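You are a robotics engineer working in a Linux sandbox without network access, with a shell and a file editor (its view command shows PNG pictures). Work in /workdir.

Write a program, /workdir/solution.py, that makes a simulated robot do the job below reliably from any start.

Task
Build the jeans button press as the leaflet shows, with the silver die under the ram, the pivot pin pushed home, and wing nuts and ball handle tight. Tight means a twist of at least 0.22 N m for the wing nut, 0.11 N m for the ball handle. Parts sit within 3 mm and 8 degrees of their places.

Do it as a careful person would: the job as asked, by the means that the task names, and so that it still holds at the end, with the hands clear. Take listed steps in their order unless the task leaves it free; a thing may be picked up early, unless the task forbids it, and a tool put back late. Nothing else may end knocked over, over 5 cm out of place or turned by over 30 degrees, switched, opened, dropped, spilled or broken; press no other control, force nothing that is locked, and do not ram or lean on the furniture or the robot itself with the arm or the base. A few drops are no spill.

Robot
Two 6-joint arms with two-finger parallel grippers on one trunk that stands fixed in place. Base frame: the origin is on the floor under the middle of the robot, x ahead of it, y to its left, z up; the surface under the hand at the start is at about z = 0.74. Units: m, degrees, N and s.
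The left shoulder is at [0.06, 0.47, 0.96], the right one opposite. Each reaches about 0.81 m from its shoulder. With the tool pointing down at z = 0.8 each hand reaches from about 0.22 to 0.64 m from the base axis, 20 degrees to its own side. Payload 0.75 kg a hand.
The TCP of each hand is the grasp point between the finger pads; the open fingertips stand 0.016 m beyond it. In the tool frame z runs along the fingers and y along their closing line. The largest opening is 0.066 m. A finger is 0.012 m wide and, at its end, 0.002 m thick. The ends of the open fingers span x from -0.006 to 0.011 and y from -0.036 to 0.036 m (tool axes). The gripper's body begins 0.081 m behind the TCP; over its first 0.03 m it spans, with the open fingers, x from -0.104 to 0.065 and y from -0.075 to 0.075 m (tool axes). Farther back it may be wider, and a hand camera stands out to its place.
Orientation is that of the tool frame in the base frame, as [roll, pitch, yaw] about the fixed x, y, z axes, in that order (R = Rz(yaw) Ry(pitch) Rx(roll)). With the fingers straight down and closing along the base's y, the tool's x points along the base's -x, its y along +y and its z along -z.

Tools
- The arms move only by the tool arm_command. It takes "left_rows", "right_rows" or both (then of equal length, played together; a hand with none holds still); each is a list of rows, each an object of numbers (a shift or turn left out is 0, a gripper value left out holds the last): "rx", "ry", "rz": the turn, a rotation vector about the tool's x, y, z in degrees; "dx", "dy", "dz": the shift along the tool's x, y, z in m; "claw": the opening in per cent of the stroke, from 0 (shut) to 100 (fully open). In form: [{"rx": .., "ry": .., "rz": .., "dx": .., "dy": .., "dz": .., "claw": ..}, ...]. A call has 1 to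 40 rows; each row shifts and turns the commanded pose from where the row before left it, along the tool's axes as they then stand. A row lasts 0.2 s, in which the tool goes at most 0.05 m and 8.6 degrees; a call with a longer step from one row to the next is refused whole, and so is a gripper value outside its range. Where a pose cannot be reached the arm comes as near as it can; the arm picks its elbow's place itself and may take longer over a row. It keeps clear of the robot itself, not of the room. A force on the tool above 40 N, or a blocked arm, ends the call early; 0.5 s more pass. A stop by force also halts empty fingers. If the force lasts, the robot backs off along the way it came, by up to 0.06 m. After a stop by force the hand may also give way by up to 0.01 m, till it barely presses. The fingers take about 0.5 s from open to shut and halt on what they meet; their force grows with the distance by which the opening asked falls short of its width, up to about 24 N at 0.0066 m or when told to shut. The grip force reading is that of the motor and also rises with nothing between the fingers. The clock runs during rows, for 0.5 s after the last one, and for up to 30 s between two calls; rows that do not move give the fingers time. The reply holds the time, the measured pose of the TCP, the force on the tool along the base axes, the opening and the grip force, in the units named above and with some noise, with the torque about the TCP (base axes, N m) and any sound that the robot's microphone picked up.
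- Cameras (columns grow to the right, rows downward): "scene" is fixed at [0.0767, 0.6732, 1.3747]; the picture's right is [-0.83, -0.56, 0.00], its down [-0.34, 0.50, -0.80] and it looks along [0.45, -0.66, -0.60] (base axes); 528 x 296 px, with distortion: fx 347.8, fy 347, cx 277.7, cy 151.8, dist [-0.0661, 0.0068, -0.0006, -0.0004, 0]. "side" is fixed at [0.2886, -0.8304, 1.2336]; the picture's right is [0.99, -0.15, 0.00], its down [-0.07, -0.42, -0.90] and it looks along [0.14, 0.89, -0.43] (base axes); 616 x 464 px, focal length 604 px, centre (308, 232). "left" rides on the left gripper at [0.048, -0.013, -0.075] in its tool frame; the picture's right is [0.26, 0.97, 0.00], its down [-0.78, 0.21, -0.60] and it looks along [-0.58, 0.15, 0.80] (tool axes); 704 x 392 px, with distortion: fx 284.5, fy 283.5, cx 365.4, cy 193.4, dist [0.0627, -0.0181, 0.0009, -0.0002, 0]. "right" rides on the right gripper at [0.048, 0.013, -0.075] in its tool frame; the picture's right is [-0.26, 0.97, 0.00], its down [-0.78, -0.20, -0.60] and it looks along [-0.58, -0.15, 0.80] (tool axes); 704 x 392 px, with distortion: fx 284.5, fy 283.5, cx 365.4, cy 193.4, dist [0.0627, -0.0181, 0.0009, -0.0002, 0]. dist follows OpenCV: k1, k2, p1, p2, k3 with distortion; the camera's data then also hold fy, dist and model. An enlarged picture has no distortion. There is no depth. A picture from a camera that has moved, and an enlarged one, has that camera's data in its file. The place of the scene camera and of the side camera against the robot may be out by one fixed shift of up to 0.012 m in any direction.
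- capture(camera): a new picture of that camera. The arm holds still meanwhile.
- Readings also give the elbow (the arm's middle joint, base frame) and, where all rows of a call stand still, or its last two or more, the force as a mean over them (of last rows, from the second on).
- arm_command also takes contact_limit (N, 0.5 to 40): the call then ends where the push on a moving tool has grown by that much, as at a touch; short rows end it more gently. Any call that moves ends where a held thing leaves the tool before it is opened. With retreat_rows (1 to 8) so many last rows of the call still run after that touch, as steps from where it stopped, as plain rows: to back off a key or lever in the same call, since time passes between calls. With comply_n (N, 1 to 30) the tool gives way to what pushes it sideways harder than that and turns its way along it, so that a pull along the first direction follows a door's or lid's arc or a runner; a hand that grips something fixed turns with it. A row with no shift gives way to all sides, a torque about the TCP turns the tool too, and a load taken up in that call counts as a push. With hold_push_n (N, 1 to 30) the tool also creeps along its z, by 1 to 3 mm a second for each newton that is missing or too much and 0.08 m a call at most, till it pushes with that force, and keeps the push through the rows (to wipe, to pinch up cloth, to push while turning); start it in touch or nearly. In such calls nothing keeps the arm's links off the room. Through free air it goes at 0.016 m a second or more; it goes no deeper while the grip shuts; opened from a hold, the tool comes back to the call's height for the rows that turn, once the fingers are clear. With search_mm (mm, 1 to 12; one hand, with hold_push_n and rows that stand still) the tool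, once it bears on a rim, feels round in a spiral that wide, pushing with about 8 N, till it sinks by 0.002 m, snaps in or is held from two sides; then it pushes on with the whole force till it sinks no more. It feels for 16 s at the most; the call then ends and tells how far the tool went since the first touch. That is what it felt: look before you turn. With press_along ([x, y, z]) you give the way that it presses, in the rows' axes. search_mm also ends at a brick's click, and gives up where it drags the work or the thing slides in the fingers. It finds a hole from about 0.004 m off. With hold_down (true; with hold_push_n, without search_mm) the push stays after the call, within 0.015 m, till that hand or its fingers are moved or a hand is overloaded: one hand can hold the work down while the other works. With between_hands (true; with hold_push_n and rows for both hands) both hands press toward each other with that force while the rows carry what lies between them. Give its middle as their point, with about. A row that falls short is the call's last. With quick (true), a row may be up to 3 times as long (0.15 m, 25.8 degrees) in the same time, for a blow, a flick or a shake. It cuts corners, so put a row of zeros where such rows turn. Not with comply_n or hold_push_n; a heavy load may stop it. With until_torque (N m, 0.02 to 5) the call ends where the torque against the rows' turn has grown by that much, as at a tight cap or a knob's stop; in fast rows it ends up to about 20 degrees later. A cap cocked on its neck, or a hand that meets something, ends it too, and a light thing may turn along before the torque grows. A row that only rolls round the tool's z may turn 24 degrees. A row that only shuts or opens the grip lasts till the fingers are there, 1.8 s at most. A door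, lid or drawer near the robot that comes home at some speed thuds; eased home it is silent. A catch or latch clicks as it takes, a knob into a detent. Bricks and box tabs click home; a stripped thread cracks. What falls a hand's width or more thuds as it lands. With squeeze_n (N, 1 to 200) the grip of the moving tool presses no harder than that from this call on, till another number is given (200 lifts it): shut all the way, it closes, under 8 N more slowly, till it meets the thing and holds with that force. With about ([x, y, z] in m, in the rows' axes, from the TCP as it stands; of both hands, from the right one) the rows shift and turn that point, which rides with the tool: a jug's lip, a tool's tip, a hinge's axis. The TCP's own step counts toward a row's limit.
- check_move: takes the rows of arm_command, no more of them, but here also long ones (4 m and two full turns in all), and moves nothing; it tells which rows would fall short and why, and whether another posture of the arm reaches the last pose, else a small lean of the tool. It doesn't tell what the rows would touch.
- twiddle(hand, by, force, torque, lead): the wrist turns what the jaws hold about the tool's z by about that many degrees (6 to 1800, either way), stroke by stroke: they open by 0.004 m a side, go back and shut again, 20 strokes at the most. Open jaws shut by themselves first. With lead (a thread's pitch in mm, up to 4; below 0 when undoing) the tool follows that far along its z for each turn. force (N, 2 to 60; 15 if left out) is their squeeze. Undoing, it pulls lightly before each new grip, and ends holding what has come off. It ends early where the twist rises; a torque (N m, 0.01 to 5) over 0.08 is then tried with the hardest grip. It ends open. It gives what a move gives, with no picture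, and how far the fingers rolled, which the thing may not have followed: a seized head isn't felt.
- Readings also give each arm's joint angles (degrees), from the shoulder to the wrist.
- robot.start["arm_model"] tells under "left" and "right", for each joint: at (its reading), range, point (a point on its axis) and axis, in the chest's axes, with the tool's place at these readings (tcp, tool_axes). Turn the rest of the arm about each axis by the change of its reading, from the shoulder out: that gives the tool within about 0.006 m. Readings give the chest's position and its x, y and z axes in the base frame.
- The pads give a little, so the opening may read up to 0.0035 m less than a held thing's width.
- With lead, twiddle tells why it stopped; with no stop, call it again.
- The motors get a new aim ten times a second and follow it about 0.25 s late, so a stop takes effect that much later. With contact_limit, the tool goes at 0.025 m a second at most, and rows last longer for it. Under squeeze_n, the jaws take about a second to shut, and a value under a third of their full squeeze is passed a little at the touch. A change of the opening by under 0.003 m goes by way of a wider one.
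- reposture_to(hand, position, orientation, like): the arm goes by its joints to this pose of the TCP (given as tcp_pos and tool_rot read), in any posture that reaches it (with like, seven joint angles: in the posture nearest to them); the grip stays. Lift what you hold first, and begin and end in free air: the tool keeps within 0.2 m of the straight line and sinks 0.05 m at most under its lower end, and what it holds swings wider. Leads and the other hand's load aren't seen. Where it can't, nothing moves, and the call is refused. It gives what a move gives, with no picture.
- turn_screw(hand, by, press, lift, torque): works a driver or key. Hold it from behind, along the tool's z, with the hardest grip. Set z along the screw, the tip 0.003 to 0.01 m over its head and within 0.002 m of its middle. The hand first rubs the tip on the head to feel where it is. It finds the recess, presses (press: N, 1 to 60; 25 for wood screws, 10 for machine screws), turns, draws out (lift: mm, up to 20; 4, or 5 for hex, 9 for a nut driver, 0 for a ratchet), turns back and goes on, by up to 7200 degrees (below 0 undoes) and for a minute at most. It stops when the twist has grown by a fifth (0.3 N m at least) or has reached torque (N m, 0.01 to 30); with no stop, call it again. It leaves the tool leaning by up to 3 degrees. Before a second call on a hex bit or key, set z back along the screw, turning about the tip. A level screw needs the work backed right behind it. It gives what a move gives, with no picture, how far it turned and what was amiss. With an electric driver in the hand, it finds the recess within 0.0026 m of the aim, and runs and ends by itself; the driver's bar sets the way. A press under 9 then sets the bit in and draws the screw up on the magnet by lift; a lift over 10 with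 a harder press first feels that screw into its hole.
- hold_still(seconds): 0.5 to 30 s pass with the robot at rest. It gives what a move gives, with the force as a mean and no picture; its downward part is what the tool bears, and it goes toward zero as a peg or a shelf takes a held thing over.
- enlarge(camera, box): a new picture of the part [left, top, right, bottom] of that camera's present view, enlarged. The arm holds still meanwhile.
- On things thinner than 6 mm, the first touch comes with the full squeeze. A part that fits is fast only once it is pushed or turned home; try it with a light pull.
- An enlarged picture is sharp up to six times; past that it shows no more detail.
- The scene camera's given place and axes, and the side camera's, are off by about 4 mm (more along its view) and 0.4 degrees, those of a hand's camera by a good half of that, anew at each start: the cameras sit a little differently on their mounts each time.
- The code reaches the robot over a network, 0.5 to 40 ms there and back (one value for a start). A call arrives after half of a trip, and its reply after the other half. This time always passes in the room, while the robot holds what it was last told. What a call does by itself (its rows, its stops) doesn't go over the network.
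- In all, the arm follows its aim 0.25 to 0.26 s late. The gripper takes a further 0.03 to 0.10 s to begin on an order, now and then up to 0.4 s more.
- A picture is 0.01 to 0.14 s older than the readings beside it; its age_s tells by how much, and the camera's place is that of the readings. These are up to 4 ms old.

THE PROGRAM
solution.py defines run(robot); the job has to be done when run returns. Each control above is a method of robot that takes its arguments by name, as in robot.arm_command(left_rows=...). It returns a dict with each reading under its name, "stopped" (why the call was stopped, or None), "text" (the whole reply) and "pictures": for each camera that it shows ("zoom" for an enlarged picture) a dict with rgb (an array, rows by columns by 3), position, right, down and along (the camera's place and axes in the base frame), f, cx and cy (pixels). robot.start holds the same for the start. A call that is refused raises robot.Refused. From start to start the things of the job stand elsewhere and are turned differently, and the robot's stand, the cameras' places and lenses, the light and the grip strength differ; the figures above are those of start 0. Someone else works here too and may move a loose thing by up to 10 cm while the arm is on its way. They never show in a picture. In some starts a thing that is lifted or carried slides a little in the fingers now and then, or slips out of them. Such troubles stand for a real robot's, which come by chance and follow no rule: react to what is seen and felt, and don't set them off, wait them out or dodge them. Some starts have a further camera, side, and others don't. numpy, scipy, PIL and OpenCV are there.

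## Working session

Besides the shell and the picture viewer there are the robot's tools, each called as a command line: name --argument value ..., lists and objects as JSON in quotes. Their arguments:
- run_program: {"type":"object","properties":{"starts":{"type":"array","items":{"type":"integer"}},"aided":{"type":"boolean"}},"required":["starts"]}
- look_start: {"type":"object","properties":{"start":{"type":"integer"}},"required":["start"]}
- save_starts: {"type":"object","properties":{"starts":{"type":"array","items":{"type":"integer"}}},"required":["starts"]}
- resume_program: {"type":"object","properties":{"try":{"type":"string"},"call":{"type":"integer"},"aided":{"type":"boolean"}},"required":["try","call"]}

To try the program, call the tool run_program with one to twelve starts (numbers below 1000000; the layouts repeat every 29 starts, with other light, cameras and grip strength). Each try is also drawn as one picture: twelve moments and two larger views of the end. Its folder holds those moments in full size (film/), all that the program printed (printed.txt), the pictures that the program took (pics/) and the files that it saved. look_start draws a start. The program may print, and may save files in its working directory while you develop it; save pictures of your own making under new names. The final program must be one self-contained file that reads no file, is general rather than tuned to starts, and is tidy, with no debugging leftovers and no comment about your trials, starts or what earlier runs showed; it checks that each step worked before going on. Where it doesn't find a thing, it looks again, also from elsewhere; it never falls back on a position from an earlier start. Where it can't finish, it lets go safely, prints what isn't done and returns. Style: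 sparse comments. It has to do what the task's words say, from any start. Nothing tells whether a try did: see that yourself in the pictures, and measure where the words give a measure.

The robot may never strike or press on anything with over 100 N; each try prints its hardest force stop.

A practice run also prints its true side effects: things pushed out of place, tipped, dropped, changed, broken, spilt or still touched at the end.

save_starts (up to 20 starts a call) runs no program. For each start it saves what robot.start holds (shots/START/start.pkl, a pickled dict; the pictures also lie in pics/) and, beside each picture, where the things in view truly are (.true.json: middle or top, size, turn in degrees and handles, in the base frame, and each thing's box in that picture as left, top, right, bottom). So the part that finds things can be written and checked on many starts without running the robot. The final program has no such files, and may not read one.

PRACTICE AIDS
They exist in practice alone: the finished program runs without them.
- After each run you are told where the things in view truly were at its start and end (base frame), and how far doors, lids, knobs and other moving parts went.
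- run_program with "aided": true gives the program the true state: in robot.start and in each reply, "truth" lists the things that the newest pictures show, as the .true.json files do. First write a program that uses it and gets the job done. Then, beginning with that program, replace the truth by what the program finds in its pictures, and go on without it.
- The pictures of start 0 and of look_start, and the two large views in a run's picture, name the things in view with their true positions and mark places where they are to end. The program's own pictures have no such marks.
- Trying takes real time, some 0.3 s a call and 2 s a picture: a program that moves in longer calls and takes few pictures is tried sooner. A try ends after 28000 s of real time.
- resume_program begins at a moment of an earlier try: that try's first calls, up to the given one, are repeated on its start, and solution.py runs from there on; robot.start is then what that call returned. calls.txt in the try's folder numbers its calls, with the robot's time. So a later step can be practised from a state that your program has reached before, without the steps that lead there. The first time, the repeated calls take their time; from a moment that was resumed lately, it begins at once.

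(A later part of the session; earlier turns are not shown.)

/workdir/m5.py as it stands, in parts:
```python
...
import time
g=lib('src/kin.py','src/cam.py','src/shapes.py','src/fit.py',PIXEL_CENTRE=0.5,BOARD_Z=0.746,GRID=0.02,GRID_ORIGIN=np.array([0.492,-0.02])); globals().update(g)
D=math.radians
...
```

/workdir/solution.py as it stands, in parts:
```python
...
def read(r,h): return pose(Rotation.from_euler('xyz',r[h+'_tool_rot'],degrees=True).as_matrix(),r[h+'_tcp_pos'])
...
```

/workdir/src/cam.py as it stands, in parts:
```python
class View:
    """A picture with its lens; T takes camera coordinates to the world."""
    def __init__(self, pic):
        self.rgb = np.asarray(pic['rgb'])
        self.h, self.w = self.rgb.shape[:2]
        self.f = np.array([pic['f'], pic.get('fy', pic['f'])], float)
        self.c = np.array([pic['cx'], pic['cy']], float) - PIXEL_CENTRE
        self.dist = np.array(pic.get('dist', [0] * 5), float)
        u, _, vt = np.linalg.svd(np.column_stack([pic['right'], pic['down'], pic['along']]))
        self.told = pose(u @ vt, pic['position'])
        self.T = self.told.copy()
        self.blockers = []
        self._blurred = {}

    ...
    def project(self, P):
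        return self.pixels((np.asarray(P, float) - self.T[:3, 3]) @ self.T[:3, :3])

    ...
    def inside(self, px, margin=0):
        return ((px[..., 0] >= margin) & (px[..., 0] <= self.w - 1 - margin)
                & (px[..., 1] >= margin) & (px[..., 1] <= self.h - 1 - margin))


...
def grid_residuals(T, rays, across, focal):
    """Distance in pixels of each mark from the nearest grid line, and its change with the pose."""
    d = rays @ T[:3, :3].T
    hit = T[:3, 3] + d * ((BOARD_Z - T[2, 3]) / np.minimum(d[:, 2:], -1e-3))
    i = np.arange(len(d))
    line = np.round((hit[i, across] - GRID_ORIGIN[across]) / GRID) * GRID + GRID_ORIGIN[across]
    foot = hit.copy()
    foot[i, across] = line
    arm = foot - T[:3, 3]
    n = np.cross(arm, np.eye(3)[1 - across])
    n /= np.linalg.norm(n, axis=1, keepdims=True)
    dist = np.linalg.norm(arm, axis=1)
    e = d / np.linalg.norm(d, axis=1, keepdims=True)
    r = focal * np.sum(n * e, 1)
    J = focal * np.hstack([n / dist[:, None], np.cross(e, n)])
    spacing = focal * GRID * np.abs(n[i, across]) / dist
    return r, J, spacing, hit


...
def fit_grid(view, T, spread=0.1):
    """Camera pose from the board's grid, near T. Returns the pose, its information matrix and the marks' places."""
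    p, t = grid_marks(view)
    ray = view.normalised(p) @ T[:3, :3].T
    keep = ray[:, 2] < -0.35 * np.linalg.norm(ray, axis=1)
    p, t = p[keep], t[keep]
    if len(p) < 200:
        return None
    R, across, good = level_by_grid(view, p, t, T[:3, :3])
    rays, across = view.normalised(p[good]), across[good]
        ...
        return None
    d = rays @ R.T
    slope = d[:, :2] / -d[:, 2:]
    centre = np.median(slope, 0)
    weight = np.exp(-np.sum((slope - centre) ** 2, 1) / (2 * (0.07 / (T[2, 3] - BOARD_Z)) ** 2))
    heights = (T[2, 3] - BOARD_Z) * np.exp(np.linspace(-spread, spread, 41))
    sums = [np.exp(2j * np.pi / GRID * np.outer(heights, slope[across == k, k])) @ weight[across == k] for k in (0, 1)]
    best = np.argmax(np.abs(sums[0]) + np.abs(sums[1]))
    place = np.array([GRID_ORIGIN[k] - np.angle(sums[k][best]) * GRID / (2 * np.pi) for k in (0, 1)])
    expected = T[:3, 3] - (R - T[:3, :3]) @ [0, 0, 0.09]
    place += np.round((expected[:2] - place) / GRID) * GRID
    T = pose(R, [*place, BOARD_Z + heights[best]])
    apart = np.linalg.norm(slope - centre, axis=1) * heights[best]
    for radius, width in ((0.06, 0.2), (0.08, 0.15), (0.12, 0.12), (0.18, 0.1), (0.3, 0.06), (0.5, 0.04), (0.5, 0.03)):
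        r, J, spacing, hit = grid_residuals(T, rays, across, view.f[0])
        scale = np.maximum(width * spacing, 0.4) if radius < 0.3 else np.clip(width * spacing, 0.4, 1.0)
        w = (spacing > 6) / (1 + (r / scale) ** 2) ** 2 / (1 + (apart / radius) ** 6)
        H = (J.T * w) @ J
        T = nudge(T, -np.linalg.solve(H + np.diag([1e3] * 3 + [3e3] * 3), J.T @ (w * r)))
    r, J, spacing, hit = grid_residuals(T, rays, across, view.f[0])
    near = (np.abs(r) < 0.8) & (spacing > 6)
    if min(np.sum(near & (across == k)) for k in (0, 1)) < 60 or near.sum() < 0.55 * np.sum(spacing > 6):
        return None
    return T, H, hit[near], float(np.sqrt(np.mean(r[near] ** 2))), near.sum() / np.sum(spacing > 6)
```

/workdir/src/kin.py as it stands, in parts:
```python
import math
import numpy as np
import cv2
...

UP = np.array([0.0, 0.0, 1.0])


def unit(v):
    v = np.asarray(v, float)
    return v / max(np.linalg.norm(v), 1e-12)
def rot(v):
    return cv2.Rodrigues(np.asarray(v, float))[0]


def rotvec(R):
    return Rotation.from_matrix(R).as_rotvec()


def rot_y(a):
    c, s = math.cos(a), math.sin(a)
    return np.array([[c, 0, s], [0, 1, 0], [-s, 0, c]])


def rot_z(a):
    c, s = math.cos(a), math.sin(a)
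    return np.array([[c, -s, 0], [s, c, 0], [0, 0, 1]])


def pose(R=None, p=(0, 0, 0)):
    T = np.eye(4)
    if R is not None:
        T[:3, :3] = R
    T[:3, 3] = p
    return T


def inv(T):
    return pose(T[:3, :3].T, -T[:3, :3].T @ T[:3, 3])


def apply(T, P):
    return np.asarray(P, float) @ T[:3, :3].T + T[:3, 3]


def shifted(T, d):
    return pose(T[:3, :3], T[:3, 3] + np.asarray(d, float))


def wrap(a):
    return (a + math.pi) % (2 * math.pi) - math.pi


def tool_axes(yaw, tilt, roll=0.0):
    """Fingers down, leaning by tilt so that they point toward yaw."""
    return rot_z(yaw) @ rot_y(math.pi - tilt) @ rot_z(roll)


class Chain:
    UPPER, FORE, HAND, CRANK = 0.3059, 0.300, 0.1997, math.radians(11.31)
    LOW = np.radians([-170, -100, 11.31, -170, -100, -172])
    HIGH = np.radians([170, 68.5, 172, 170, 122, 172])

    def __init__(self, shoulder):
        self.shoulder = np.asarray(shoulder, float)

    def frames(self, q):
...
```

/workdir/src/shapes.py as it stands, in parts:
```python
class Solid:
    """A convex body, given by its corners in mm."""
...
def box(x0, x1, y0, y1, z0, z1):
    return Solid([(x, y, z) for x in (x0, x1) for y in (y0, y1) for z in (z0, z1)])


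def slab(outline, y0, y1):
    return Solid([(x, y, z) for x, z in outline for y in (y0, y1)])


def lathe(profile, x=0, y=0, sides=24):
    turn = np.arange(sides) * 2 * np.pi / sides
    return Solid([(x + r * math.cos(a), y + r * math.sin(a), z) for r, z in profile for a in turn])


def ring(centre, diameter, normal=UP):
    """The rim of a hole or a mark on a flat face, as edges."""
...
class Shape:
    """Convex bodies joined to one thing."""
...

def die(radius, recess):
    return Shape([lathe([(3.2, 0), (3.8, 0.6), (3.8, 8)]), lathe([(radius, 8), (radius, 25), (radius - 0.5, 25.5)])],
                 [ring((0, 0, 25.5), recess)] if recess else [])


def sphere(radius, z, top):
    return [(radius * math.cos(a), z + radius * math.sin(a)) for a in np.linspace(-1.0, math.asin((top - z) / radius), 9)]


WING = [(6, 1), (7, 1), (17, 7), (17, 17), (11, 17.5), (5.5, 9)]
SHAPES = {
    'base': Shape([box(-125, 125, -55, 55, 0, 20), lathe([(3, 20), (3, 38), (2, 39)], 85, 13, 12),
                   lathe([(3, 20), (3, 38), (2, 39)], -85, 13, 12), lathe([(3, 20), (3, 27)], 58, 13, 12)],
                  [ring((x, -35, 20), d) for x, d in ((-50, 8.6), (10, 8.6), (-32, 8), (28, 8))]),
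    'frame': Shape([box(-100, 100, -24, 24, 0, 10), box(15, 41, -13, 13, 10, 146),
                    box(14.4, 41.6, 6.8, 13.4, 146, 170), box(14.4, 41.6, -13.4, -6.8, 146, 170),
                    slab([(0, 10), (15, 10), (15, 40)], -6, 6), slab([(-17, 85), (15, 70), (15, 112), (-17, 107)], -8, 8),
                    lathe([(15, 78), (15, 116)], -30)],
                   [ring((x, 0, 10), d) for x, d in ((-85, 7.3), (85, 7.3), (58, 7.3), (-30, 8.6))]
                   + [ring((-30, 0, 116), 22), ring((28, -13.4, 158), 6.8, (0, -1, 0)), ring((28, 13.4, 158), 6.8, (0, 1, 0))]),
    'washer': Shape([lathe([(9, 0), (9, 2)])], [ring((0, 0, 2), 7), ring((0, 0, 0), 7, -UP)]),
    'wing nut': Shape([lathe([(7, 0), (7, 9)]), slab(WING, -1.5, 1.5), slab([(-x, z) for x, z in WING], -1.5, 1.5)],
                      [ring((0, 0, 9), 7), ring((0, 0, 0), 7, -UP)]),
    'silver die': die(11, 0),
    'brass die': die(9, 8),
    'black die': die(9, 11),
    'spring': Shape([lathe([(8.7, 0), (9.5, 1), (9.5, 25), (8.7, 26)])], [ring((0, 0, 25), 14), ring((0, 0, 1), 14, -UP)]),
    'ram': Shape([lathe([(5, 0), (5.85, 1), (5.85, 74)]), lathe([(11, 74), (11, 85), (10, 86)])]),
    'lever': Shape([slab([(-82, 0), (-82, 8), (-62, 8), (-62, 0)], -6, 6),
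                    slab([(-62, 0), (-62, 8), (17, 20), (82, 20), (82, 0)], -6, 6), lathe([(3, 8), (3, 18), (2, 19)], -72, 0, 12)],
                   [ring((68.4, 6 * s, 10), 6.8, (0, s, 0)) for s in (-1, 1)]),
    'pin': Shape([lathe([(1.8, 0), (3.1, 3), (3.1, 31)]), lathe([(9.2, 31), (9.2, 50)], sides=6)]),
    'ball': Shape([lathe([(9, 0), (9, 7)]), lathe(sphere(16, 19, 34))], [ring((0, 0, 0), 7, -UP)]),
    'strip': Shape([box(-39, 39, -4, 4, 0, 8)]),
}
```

View /workdir/tmp/a.png

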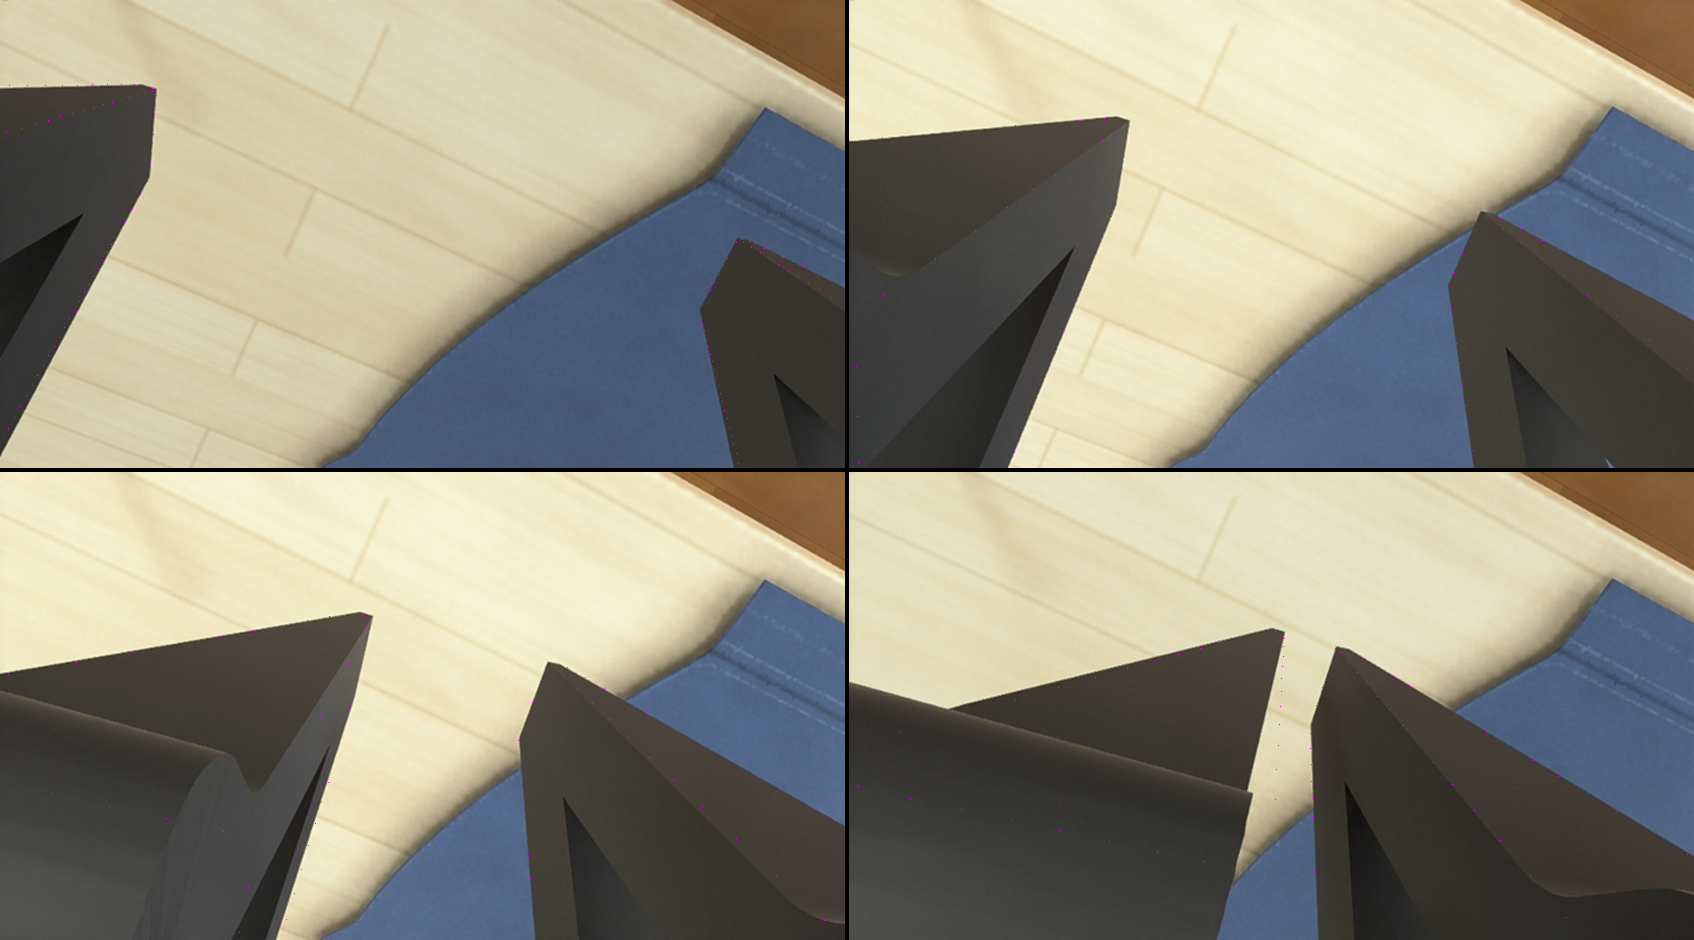

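```bash
cd /workdir; python3 - <<'E'
s=open('src/shapes.py').read()
s=s[:s.index("def die(radius")]+'''def die(radius, recess):
    return Shape([lathe([(3, 0), (3.8, 0.8), (3.8, 9.4)], sides=12), lathe([(radius, 9.4), (radius, 25.4)])],
                 [ring((0, 0, 25.4), recess)] if recess else [])


WING = [(6, 0.5), (7, 0.5), (16.8, 7.7), (16.8, 17.1), (10.9, 17.1), (6, 9)]
GLOBE = [(15.7 * math.cos(a), 20.6 + 15.7 * math.sin(a)) for a in np.linspace(-0.96, 1.17, 9)]
SHAPES = {
    'base': Shape([box(-124.8, 124.8, -54.8, 54.8, 0, 20), lathe([(3, 20), (3, 26), (2, 27)], 62, 13, 12)]
                  + [lathe([(3, 20), (3, 38), (2, 39)], x, 13, 12) for x in (-80, 90)],
                  [ring((x, -35, 20), d) for x, d in ((-45, 8.6), (15, 8.6), (-27, 7.9), (33, 7.9))]),
    'frame': Shape([box(-99.9, 99.9, -24, 24, 0, 9.9), box(14.3, 41.7, -13, 13, 9.9, 146),
                    box(14.3, 41.7, 6.6, 13.4, 146, 170), box(14.3, 41.7, -13.4, -6.6, 146, 170),
                    slab([(0.5, 9.9), (14.3, 9.9), (14.3, 38.5)], -6, 6),
                    slab([(-17, 86), (14.3, 69), (14.3, 111), (-17, 106.7)], -9.5, 9.5), lathe([(16, 76.3), (16, 115)], -30.2)],
                   [ring((x, 0, 9.9), d) for x, d in ((-85, 7), (85, 7), (57, 7), (-30, 8.4))] + [ring((-30.2, 0, 115), 22.8)]
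                   + [ring((28, 13.4 * s, 158.2), 6.5, (0, s, 0)) for s in (-1, 1)]),
    'washer': Shape([lathe([(9, 0), (9, 2)])], [ring((0, 0, 2), 7.4), ring((0, 0, 0), 7.4, -UP)]),
    'wing nut': Shape([lathe([(7, 0), (7, 8.9)]), slab(WING, -1.3, 1.3), slab([(-x, z) for x, z in WING], -1.3, 1.3)],
                      [ring((0, 0, 8.9), 6.8), ring((0, 0, 0), 6.8, -UP)]),
    'silver die': die(11, 0),
    'brass die': die(9, 8),
    'black die': die(9, 12),
    'spring': Shape([lathe([(9.2, 0.3), (9.2, 25.3)])], [ring((0, 0, 24.5), 14), ring((0, 0, 1), 14, -UP)]),
    'ram': Shape([lathe([(5, 0), (6, 1), (6, 74)], sides=16), lathe([(11, 74), (11, 85), (10, 86)])]),
    'lever': Shape([slab([(-82, 0), (-82, 7.7), (-62, 7.7), (-62, 0)], -5.8, 5.8),
                    slab([(-62, 0), (-62, 7.7), (18, 19.8), (82, 19.8), (82, 0)], -5.8, 5.8),
                    lathe([(3, 7.7), (3, 15), (2, 16)], -72, 0, 12)], [ring((68.2, 5.8 * s, 10), 6.5, (0, s, 0)) for s in (-1, 1)]),
    'pin': Shape([lathe([(1.7, 0), (2.9, 2), (2.9, 31)], sides=12), lathe([(9.2, 31), (9.2, 49), (8.2, 50)], sides=6)]),
    'ball': Shape([lathe([(9, 0), (9, 8)]), lathe(GLOBE)], [ring((0, 0, 0), 7, -UP)]),
    'strip': Shape([box(-39, 39, -4, 4, 0, 8)]),
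    'board': Shape([box(-210, 210, -340, 340, -6, 0)]),
}


@functools.lru_cache(None)
def fingers(opening):
    """Both fingers in the tool's frame, so many mm apart."""
    blade = [(x, y, 16.5) for x in (-2, 8.5) for y in (0, 2)] + [(x, y, -45) for x in (-17, 23) for y in (3, 24)]
    root = [(x, y, z) for x, z in ((23, -45), (32, -52), (32, -58), (24, -82), (-20, -82), (-22, -58), (-17, -45)) for y in (3, 25)]
    return Shape([Solid([(x, side * (opening / 2 + y), z) for x, y, z in part]) for part in (blade, root) for side in (1, -1)])


@functools.lru_cache(None)
def gripper(opening, lens_side):
    return Shape(fingers(opening).solids + [
        box(-24, 26, -75, 75, -112, -81), box(-38, 30, -30, 30, -150, -112), box(-38, 38, -32, 32, -240, -150),
        slab([(26, -86), (44, -76), (55, -72), (66, -84), (55, -99), (26, -96)], 13 * lens_side - 13, 13 * lens_side + 13),
        slab([(-38, -118), (-58, -116), (-94, -99), (-110, -126), (-72, -148), (-38, -142)], -32, 32)])
'''
open('src/shapes.py','w').write(s)

s=open('src/kin.py').read()
s=s.replace("import math\n","import functools\nimport math\n\n",1)
s=s.replace("UP = np.array([0.0, 0.0, 1.0])\n","""UP = np.array([0.0, 0.0, 1.0])
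DEG = math.pi / 180
BOARD_Z, TABLE_Z, GRID = 0.746, 0.740, 0.02
STROKE = 0.066
""")
s=s[:s.index("class Chain")]+'''def angle_between(A, B):
    return math.acos(max(-1.0, min(1.0, (np.sum(A[:3, :3] * B[:3, :3]) - 1) / 2)))


def between(A, B, share):
    return pose(A[:3, :3] @ rot(rotvec(A[:3, :3].T @ B[:3, :3]) * share), A[:3, 3] + (B[:3, 3] - A[:3, 3]) * share)


def turned(T, centre, turn):
    R = rot(turn)
    return pose(R, centre - R @ centre) @ T


class Chain:
    UPPER, FORE, HAND, CRANK = 0.3059, 0.300, 0.1997, 11.31 * DEG
    LOW = np.radians([-150, -85, 11.31, -160, -95, -168])
    HIGH = np.radians([150, 66, 165, 160, 120, 168])

    def __init__(self, shoulder):
        self.shoulder = np.asarray(shoulder, float)

    def frames(self, q):
        A = rot_z(q[0])
        elbow = self.shoulder + A @ rot_y(q[1] + self.CRANK)[:, 2] * self.UPPER
        F = A @ rot_y(q[1] + q[2])
        wrist = elbow + F[:, 2] * self.FORE
        G = F @ rot_z(q[3])
        R = G @ rot_y(q[4]) @ rot_z(q[5])
        axes = np.array([UP, A[:, 1], A[:, 1], F[:, 2], G[:, 1], R[:, 2]])
        points = np.array([self.shoulder, self.shoulder, elbow, wrist, wrist, wrist])
        return pose(R, wrist + R[:, 2] * self.HAND), axes, points

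    def fk(self, q):
        return self.frames(q)[0]

    def stretch(self, T):
        return float(np.linalg.norm(T[:3, 3] - T[:3, 2] * self.HAND - self.shoulder))

    def ik(self, T, near=None, reach=0.598):
        """Elbow-up joint angles; of the wrist's two ways the one nearer to near."""
        w = T[:3, 3] - T[:3, 2] * self.HAND - self.shoulder
        d = math.sqrt(w @ w)
        if not 0.15 < d < reach:
            return None
        a, b = self.UPPER, self.FORE
        lean = math.atan2(math.hypot(w[0], w[1]), w[2])
        q1 = lean - math.acos((a * a + d * d - b * b) / (2 * a * d)) - self.CRANK
        q2 = math.pi - math.acos((a * a + b * b - d * d) / (2 * a * b)) + self.CRANK
        q0 = math.atan2(w[1], w[0])
        M = (rot_z(q0) @ rot_y(q1 + q2)).T @ T[:3, :3]
        q3, q4, q5 = math.atan2(M[1, 2], M[0, 2]), math.acos(max(-1.0, min(1.0, M[2, 2]))), math.atan2(M[2, 1], -M[2, 0])
        if abs(wrap(q3 - near[3]) if near is not None else q3 * 0.75) > math.pi / 2:
            q3, q4, q5 = wrap(q3 + math.pi), -q4, wrap(q5 + math.pi)
        q = np.array([q0, q1, q2, q3, q4, q5])
        return q if np.all(q >= self.LOW) and np.all(q <= self.HIGH) else None
'''
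open('src/kin.py','w').write(s)

s=open('src/cam.py').read()
s=s.replace("- PIXEL_CENTRE","- 0.5")
s=s.replace("line = np.round((hit[i, across] - GRID_ORIGIN[across]) / GRID) * GRID + GRID_ORIGIN[across]","line = np.round(hit[i, across] / GRID) * GRID")
s=s.replace("    return r, J, spacing, hit\n","    return r, J, spacing\n").replace("r, J, spacing, hit = grid","r, J, spacing = grid")
s=s.replace("""    place = np.array([GRID_ORIGIN[k] - np.angle(sums[k][best]) * GRID / (2 * np.pi) for k in (0, 1)])
    expected = T[:3, 3] - (R - T[:3, :3]) @ [0, 0, 0.09]
    place += np.round((expected[:2] - place) / GRID) * GRID
""","""    place = np.array([-np.angle(sums[k][best]) * GRID / (2 * np.pi) for k in (0, 1)])
""")
s=s.replace("Camera pose from the board's grid, near T. Returns the pose, its information matrix and the marks' places.","The camera's pose over the board's grid, up to whole squares, and its information matrix.")
s=s.replace("    return T, H, hit[near], float(np.sqrt(np.mean(r[near] ** 2))), near.sum() / np.sum(spacing > 6)","    return T, H")
open('src/cam.py','w').write(s)
E
cp -r exp exp_old; cat > src/arm.py <<'E'


class Halted(Exception):
    """A move was ended early by the robot."""


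class Arm:
    """One arm: its calibration against the board, and moves that allow for the joints' friction.

    The world's frame is the board's: its top is at BOARD_Z and its grid lines lie at multiples of GRID.
    """

    SPREAD = np.r_[np.full(6, 1.6 * DEG), np.full(3, 0.5 * DEG), np.full(3, 0.003), 0.012, 0.012, 0.005]

    def __init__(self, robot, side):
        self.robot, self.side = robot, side
        self.sign = 1 if side == 'left' else -1
        start = robot.start
        self.chain = Chain(np.round(np.add(start['arm_model'][side]['point'][1], start['chest position']), 3))
        self.take(start)
        self.aim = self.told
        self.lens = inv(self.told) @ View(start['pictures'][side]).told
        self.errors = np.zeros(15)
        self.sightings = []
        self.learnt = np.zeros((2, 6))
        self.load = 0.0
        self.held = None
        self.in_step = False

    def take(self, reply):
        side = self.side
        self.told = pose(Rotation.from_euler('xyz', reply[side + '_tool_rot'], degrees=True).as_matrix(), reply[side + '_tcp_pos'])
        q = np.radians(np.delete(reply[side + '_joint angles'], 2)) * [-self.sign, 1, 1, -self.sign, 1, -self.sign]
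        T, axes, points = self.chain.frames(q)
        J = np.vstack([np.cross(axes, T[:3, 3] - points).T * 14, axes.T, np.eye(6)])
        miss = np.r_[(self.told[:3, 3] - T[:3, 3]) * 14, rotvec(self.told[:3, :3] @ T[:3, :3].T), np.zeros(6)]
        self.q = q + np.linalg.lstsq(J, miss, rcond=None)[0]
        self.width = reply[side + '_gripper_width']
        self.torque = np.array(reply[side + '_ft_torque'])

    def fk(self, q, errors=None):
        e = self.errors if errors is None else errors
        return shifted(self.chain.fk(q + e[:6]), e[12:])

    def ik(self, T, near=None, reach=0.598):
        q = self.chain.ik(shifted(T, -self.errors[12:]), near, reach)
        return None if q is None else q - self.errors[:6]

    @property
    def tool(self):
        return self.fk(self.q)

    def camera(self, q, told, errors=None):
        e = self.errors if errors is None else errors
        return self.fk(q, e) @ pose(rot(e[6:9]), e[9:12]) @ inv(self.chain.fk(q)) @ told

    def eye(self, tool):
        return tool @ pose(rot(self.errors[6:9]), self.errors[9:12]) @ self.lens

    def _seen(self, picture):
        view = View(picture)
        view.arm, view.q = self, self.q
        view.T = self.camera(self.q, view.told)
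        view.fingers = fingers(round(self.width * 1000))
        view.blockers = [(view.fingers, self.tool, 0.0005)]
        return view

    def look(self):
        return self._seen(self.robot.capture(camera=self.side)['pictures'][self.side])

    def zoom(self, points, border=0.008):
        """An enlarged picture of these points, or None if they are out of view."""
        whole = View(self.robot.start['pictures'][self.side])
        whole.T = self.eye(self.tool)
        px = whole.project(points)
        if not whole.inside(px).any():
            return None
        size = np.array([whole.w, whole.h])
        rim = border * whole.f[0] / np.linalg.norm(np.mean(points, 0) - whole.T[:3, 3])
        low, high = np.maximum(px.min(0) - rim, 0), np.minimum(px.max(0) + rim, size)
        half = size / 2 * np.clip(np.max((high - low) / size), 1 / 5, 1)
        centre = np.clip((low + high) / 2, half, size - half)
        reply = self.robot.enlarge(camera=self.side, box=[float(v) for v in (*(centre - half), *(centre + half))])
        return self._seen(reply['pictures']['zoom'])

    def _misses(self, sighting, errors):
        q, told, T, _ = sighting
        C = self.camera(q, told, errors)
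        return np.r_[T[:3, 3] - C[:3, 3], rotvec(T[:3, :3] @ C[:3, :3].T)]

    def _linearised(self, sighting):
        miss = self._misses(sighting, self.errors)
        return miss, np.column_stack([miss - self._misses(sighting, self.errors + d * 1e-5) for d in np.eye(15)]) * 1e5

    def _solve(self):
        for _ in range(2):
            H, pull = np.diag(self.SPREAD ** -2), -self.errors / self.SPREAD ** 2
            for sighting in self.sightings:
                miss, J = self._linearised(sighting)
                W = sighting[3] / (1 + (miss @ sighting[3] @ miss / 40 if len(self.sightings) > 3 else 0))
                H, pull = H + J.T @ W @ J, pull + J.T @ W @ miss
            self.errors = self.errors + np.linalg.solve(H, pull)
        self.doubt = np.linalg.inv(H)

    def calibrate(self, view):
        """Improves the arm's model by the grid in this picture."""
        found = fit_grid(view, view.T, 0.1 if len(self.sightings) < 4 else 0.03)
        if found is None:
            return False
        T, H = found
        noise = 6 * np.linalg.inv(H + np.eye(6)) + np.diag([0.0003] * 3 + [0.06 * DEG] * 3) ** 2
        T[:2, 3] += np.round((view.T[:2, 3] - T[:2, 3]) / GRID) * GRID
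        miss, J = self._linearised((view.q, view.told, T, None))
        S = np.linalg.inv(J @ (self.doubt if self.sightings else np.diag(self.SPREAD ** 2)) @ J.T + noise)
        hops = GRID * np.array([(i, j, 0, 0, 0, 0) for i in (-1, 0, 1) for j in (-1, 0, 1)])
        surprise = np.einsum('ij,jk,ik->i', miss + hops, S, miss + hops)
        if surprise.min() > 150:
            return False
        self.sightings.append((view.q, view.told, shifted(T, hops[surprise.argmin(), :3]), np.linalg.inv(noise)))
        self._solve()
        view.T = self.camera(view.q, view.told)
        return True

    def hop(self, shift):
        """Renumbers the grid's squares."""
        self.sightings = [(q, told, shifted(T, shift), W) for q, told, T, W in self.sightings]
        self.errors[12:] += shift
        self._solve()

    def band(self, q):
        """How far the aim must lead each joint to turn it backward and forward."""
        T, axes, points = self.chain.frames(q)
        out = np.cross(axes[1], UP)
        elbow, wrist, tip = (np.array([points[2], points[3], T[:3, 3]]) - points[0]) @ out
        weight = 4.7 * elbow + 5.5 * (wrist - elbow) + 1.3 * (tip - wrist) + 3.5 * self.load * tip
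        sag = np.cross(T[:3, 3] - points, UP * 9.8 * self.load)
        sag = np.sum(sag * axes, 1) / [1e9, 1e9, 227, 10.4, 37, 10.4]
        return np.radians([[-0.2, -weight, -0.35, 0, -0.25, 0], [0.2, 0.45 - 0.35 * weight, 0.1, 0, -0.25, 0]]) + sag + self.learnt

    def resync(self, q=None):
        """Gives the robot an absolute aim; only in free air."""
        q = self.q if q is None else q
        q = q + self.band(q).mean(0)
        self.aim = self.chain.fk(q)
        like = np.insert(np.degrees(q) * [-self.sign, 1, 1, -self.sign, 1, -self.sign], 2, 0)
        self.take(self.robot.reposture_to(
            hand=self.side, position=self.aim[:3, 3].tolist(), like=like.tolist(),
            orientation=Rotation.from_matrix(self.aim[:3, :3]).as_euler('xyz', degrees=True).tolist()))
        self.in_step = True

    def _send(self, rows, **options):
        for first in range(0, len(rows), 40):
            reply = self.robot.arm_command(**{self.side + '_rows': rows[first:first + 40]}, **options)
            self.take(reply)
            if reply['stopped']:
                self.aim, self.in_step = self.chain.fk(self.q + self.band(self.q).mean(0)), False
                raise Halted(reply['stopped'])

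    def _rows_to(self, q):
        goal, rows = self.chain.fk(q), []
        start = self.aim
        count = 1 + int(max(np.linalg.norm(goal[:3, 3] - start[:3, 3]) / 0.048, angle_between(start, goal) / (8.4 * DEG)))
        for k in range(count):
            T = between(start, goal, (k + 1) / count)
            step = inv(self.aim) @ T
            rows.append(dict(zip(('dx', 'dy', 'dz', 'rx', 'ry', 'rz'), np.r_[step[:3, 3], np.degrees(rotvec(step[:3, :3]))].tolist())))
            self.aim = T
        return rows

    def drive(self, path, pace=0.03, free=True, rest=True, opening=None):
        """Follows joint waypoints at pace m a row. In free air the friction is learnt; rest takes the strain off at the end."""
        first = last = self.q
        way, rows = np.full(6, 0.5), []
        for goal in path:
            A, B = self.chain.fk(last), self.chain.fk(goal)
            turn = max(angle_between(A, B), np.abs(goal - last).max() * 0.7)
            count = 1 + int(max(np.linalg.norm(B[:3, 3] - A[:3, 3]) / pace, turn / min(7.5 * DEG, pace * 5)))
            moving = np.abs(goal - last) > 0.02 * DEG
            way = np.where(moving, goal > last, way)
            for k in range(count):
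                q = last + (goal - last) * (k + 1) / count
                low, high = self.band(q)
                rows += self._rows_to(q + low + (high - low) * way)
            first, last = last, goal
        rows += [{}, {}]
        if rest:
            rows += self._rows_to(last + (low + high) / 2)
        if opening is not None:
            rows[0]['claw'] = min(100.0, 100 * opening / STROKE)
        self._send(rows)
        if free:
            short = np.clip(last - self.q, -0.6 * DEG, 0.6 * DEG)
            for j in range(6):
                if j > 2:
                    self.learnt[:, j] += 0.15 * short[j] * (abs(last[4]) > 0.2)
                elif way[j] != 0.5 and (short[j] * (way[j] - 0.5) > 0 or abs(self.q[j] - first[j]) > 0.03 * DEG):
                    self.learnt[int(way[j]), j] += 0.6 * short[j]

    def line(self, T, start=None, q=None):
        """Joint waypoints of a straight way to T, or None."""
        start, q = (self.tool, self.q) if start is None else (start, q)
        count = 1 + int(max(np.linalg.norm(T[:3, 3] - start[:3, 3]) / 0.012, angle_between(start, T) / (6 * DEG)))
        path = []
        for k in range(count):
            before, q = q, self.ik(between(start, T, (k + 1) / count), q)
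            if q is None or np.abs(q - before).max() > 0.6:
                return None
            path.append(q)
        return path

    def slide(self, T, **options):
        path = self.line(T)
        if path is None:
            raise Halted('out of reach')
        self.drive(path, **options)

    def settle(self, T, within=0.0007, point=(0, 0, 0.01), tries=6):
        """Goes to T and corrects till the given point of the tool is that near."""
        for _ in range(tries):
            if np.linalg.norm(apply(T, point) - apply(self.tool, point)) < within and angle_between(T, self.tool) < 1.2 * DEG:
                return True
            self.slide(T, pace=0.012)
        return False

    def jaws(self, opening, squeeze=200):
        self._send([{'claw': min(100.0, 100 * opening / STROKE)}], squeeze_n=squeeze)
E
cat > src/devlog.py <<'E'


import pickle as _pk, time as _tm, traceback as _tb
_LOG = []


def note(*a):
    _LOG.append(' '.join(np.array2string(x, precision=2, suppress_small=True, max_line_width=200) if isinstance(x, np.ndarray) else f'{x:.3g}' if isinstance(x, float) else str(x) for x in a))


_STASH = []


def stash(**k):
    _STASH.append(k)


class Logged:
    def __init__(self, robot):
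        self._r = robot; self.start = robot.start; self.Refused = robot.Refused; self.log = []; self.n = 0
        self.log.append((0, 'start', {}, self._slim(robot.start))); self.truth = robot.start.get('truth'); self.clock = 0
    def _slim(self, r):
        o = {k: v for k, v in r.items() if k != 'pictures'}
        o['pictures'] = {k: {a: b for a, b in p.items() if a != 'rgb'} for k, p in r.get('pictures', {}).items()}
        return o
    def __getattr__(self, name):
        f = getattr(self._r, name)
        def call(**kw):
            r = f(**kw)
            self.n += 1
            self.log.append((self.n, name, kw, self._slim(r)))
            if 'truth' in r: self.truth = r['truth']
            self.clock = r.get('clock', self.clock)
            extra = [l for l in r['text'].split('\n') if l and not l.startswith(('clock', 'left_', 'right_', 'chest', 'left j', 'right j', 'truth'))] if 'clock' in r else []
            if extra or r.get('stopped'): note('   >>', self.n, name, r.get('stopped'), ' | '.join(extra)[:400])
            return r
        return call
    def save(self):
        _pk.dump(self.log, open('log.pkl', 'wb')); _pk.dump(_STASH, open('stash.pkl', 'wb')); open('notes.txt', 'w').write('\n'.join(_LOG) + '\n')


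def run(robot):
    global ROBOT
    ROBOT = Logged(robot)
    try: main(ROBOT)
    except Exception: note(_tb.format_exc()); print(_tb.format_exc()[-1500:])
    finally:
        note('cpu', _tm.process_time(), 'clock', ROBOT.clock); ROBOT.save()
E
cat > exp/e5.py <<'E'


SURVEY = [((0.24, 0.42), 1.02, 0, -10), ((0.36, 0.36), 1.02, 0, 35), ((0.27, 0.2), 1.0, -8, 0), ((0.38, 0.12), 1.02, 5, 40), ((0.48, 0.13), 1.0, 18, 30),
          ((0.52, 0.28), 1.0, 10, 10), ((0.52, 0.42), 1.0, 5, -60), ((0.42, 0.22), 1.0, 0, 130), ((0.40, 0.25), 0.98, 0, -110)]


def main(robot):
    rng = np.random.default_rng(0)
    arms = [Arm(robot, s) for s in ('left', 'right')]
    def at(arm, p, tilt, roll):
        d = np.array(p) - arm.chain.shoulder
        return pose(tool_axes(math.atan2(d[1], d[0]), tilt * DEG, roll * DEG * arm.sign), p)
    for arm in arms:
        arm.resync()
        arm.drive([arm.ik(at(arm, [0.22, 0.52 * arm.sign, 1.06], 0, 0))])
    for arm in arms:
        for (x, y), z, tilt, roll in SURVEY:
            q = arm.ik(at(arm, [x, y * arm.sign, z], tilt, -roll))
            arm.drive([q])
            v = arm.look()
            t = _tm.process_time(); ok = arm.calibrate(v)
            note(arm.side, 'err', (arm.chain.fk(q)[:3, 3] - arm.told[:3, 3]) * 1e3, ok, np.degrees(arm.errors[:9]), arm.errors[9:] * 1e3, _tm.process_time() - t)
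        for s in arm.sightings: note(arm._misses(s, arm.errors) * ([1e3] * 3 + [57.3] * 3))
        stash(side=arm.side, errors=arm.errors)
        if robot.start['left_tcp_pos'][1] < 0.095:
          for k in range(5):
            T = at(arm, [rng.uniform(0.35, 0.55), rng.uniform(0.0, 0.2) * arm.sign, 0.99], rng.uniform(25, 50), rng.uniform(-20, 20))
            if arm.ik(T, reach=0.59) is None: continue
            arm.drive([arm.ik(T)])
            u = rot_z(arm.q[0]); o = [(arm.tool[:3, 3] - T[:3, 3]) @ u * 1e3]
            for d in (0.03, 0, 0, 0, 0.003, 0.003, 0.003, 0.008):
                T = shifted(T, [0, 0, -d]); arm.slide(T, pace=0.012); o.append((arm.tool[:3, 3] - T[:3, 3]) @ u * 1e3)
            note('settle', *[np.round(x, 1) for x in o], np.degrees(arm.learnt).ravel())
        arm.drive([arm.ik(at(arm, [0.22, 0.52 * arm.sign, 1.06], 0, 0))])
E
cat src/kin.py src/cam.py src/shapes.py src/fit.py src/arm.py src/devlog.py exp/e5.py > solution.py; python3 -c "import solution"
```

```text
(no output)
```

run_program --starts '[0,13,15]'

```text
start 0: the program ran to its end; ended at 220 s after 134 calls; force stops 0; side effects: none; picture: runs/008_start0/film.png
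truly, at the start (base frame, m): press frame middle [0.456, -0.292, 0.831], turned 91.0 degrees; washer middle [0.322, 0.075, 0.755], turned -90.0 degrees; washer middle [0.322, 0.025, 0.755], turned -90.0 degrees; button die middle [0.568, 0.231, 0.759], turned 135.0 degrees; rivet die middle [0.408, 0.153, 0.759], turned 6.0 degrees; eyelet die middle [0.286, -0.073, 0.759], turned -98.0 degrees; return spring middle [0.535, 0.317, 0.759], turned 120.0 degrees; press ram middle [0.35, 0.357, 0.783], turned 77.0 degrees; press lever middle [0.614, -0.109, 0.756], turned -105.0 degrees; pivot pin middle [0.378, -0.21, 0.754], turned -90.0 degrees; wing nut middle [0.329, 0.139, 0.755], turned 107.0 degrees; wing nut middle [0.581, 0.037, 0.755], turned 42.0 degrees; ball handle middle [0.613, -0.348, 0.763], turned 122.0 degrees; press base middle [0.479, -0.02, 0.765], turned -90.0 degrees; grey project board middle [0.482, -0.02, 0.758], turned -90.0 degrees
truly, at the end (base frame, m): press frame middle [0.456, -0.292, 0.831], turned 91.0 degrees; washer middle [0.322, 0.075, 0.755], turned -90.0 degrees; washer middle [0.322, 0.025, 0.755], turned -90.0 degrees; button die middle [0.568, 0.231, 0.759], turned 135.0 degrees; rivet die middle [0.408, 0.153, 0.759], turned 6.0 degrees; eyelet die middle [0.286, -0.073, 0.759], turned -98.0 degrees; return spring middle [0.535, 0.317, 0.759], turned 120.0 degrees; press ram middle [0.35, 0.357, 0.783], turned 77.0 degrees; press lever middle [0.614, -0.109, 0.756], turned -105.0 degrees; pivot pin middle [0.378, -0.21, 0.754], turned -90.0 degrees; wing nut middle [0.329, 0.139, 0.755], turned 107.0 degrees; wing nut middle [0.581, 0.037, 0.755], turned 42.0 degrees; ball handle middle [0.613, -0.348, 0.763],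 turned 122.0 degrees

start 13: the program ran to its end; ended at 227 s after 134 calls; force stops 0; side effects: none; picture: runs/008_start13/film.png
truly, at the start (base frame, m): press frame middle [0.591, -0.372, 0.831], turned -92.0 degrees; washer middle [0.322, -0.025, 0.755], turned -90.0 degrees; washer middle [0.322, -0.075, 0.755], turned -90.0 degrees; button die middle [0.396, 0.01, 0.759], turned 26.0 degrees; rivet die middle [0.383, 0.089, 0.759], turned 146.0 degrees; eyelet die middle [0.531, 0.245, 0.753], turned 112.0 degrees; return spring middle [0.581, 0.168, 0.759], turned -15.0 degrees; press ram middle [0.409, 0.267, 0.749], turned -1.0 degrees; press lever middle [0.384, -0.122, 0.756], turned -90.0 degrees; pivot pin middle [0.378, -0.31, 0.754], turned -90.0 degrees; wing nut middle [0.536, 0.116, 0.755], turned 176.0 degrees; wing nut middle [0.3, -0.296, 0.755], turned -42.0 degrees; ball handle middle [0.31, -0.205, 0.763], turned 41.0 degrees; press base middle [0.479, -0.12, 0.765], turned -90.0 degrees; grey project board middle [0.482, -0.12, 0.758], turned -90.0 degrees
truly, at the end (base frame, m): press frame middle [0.591, -0.372, 0.831], turned -92.0 degrees; washer middle [0.322, -0.025, 0.755], turned -90.0 degrees; washer middle [0.322, -0.075, 0.755], turned -90.0 degrees; button die middle [0.396, 0.01, 0.759], turned 26.0 degrees; rivet die middle [0.383, 0.089, 0.759], turned 146.0 degrees; eyelet die middle [0.531, 0.245, 0.753], turned 112.0 degrees; return spring middle [0.581, 0.168, 0.759], turned -15.0 degrees; press ram middle [0.409, 0.267, 0.749], turned -1.0 degrees; press lever middle [0.384, -0.122, 0.756], turned -90.0 degrees; pivot pin middle [0.378, -0.31, 0.754], turned -90.0 degrees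; wing nut middle [0.536, 0.116, 0.755], turned 176.0 degrees; wing nut middle [0.3, -0.296, 0.755], turned -42.0 degrees; ball handle middle [0.31, -0.205, 0.763], turned 41.0 degrees

start 15: the program ran to its end; ended at 91 s after 44 calls; force stops 0; side effects: none; picture: runs/008_start15/film.png
truly, at the start (base frame, m): press frame middle [0.514, -0.255, 0.829], turned 88.0 degrees; washer middle [0.322, 0.225, 0.755], turned -90.0 degrees; washer middle [0.322, 0.175, 0.755], turned -90.0 degrees; button die middle [0.648, 0.213, 0.759], turned -38.0 degrees; rivet die middle [0.571, 0.19, 0.759], turned -1.0 degrees; eyelet die middle [0.656, 0.265, 0.759], turned -24.0 degrees; return spring middle [0.402, 0.347, 0.759], turned 155.0 degrees; press ram middle [0.485, 0.353, 0.789], turned 24.0 degrees; press lever middle [0.284, 0.062, 0.756], turned 90.0 degrees; pivot pin middle [0.378, -0.06, 0.754], turned -90.0 degrees; wing nut middle [0.303, -0.232, 0.746], turned 175.0 degrees; wing nut middle [0.273, 0.214, 0.755], turned 59.0 degrees; ball handle middle [0.313, -0.091, 0.763], turned -61.0 degrees; press base middle [0.479, 0.13, 0.765], turned -90.0 degrees; grey project board middle [0.482, 0.13, 0.758], turned -90.0 degrees
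truly, at the end (base frame, m): press frame middle [0.514, -0.255, 0.829], turned 88.0 degrees; washer middle [0.322, 0.225, 0.755], turned -90.0 degrees; washer middle [0.322, 0.175, 0.755], turned -90.0 degrees; button die middle [0.648, 0.213, 0.759], turned -38.0 degrees; rivet die middle [0.571, 0.19, 0.759], turned -1.0 degrees; eyelet die middle [0.656, 0.265, 0.759], turned -24.0 degrees; return spring middle [0.402, 0.347, 0.759], turned 155.0 degrees; press ram middle [0.485, 0.353, 0.789], turned 24.0 degrees; press lever middle [0.284, 0.062, 0.756], turned 90.0 degrees; pivot pin middle [0.378, -0.06, 0.754], turned -90.0 degrees; wing nut middle [0.303, -0.232, 0.746], turned 175.0 degrees; wing nut middle [0.273, 0.214, 0.755], turned 59.0 degrees; ball handle middle [0.313, -0.091, 0.763], turned -61.0 degrees
```

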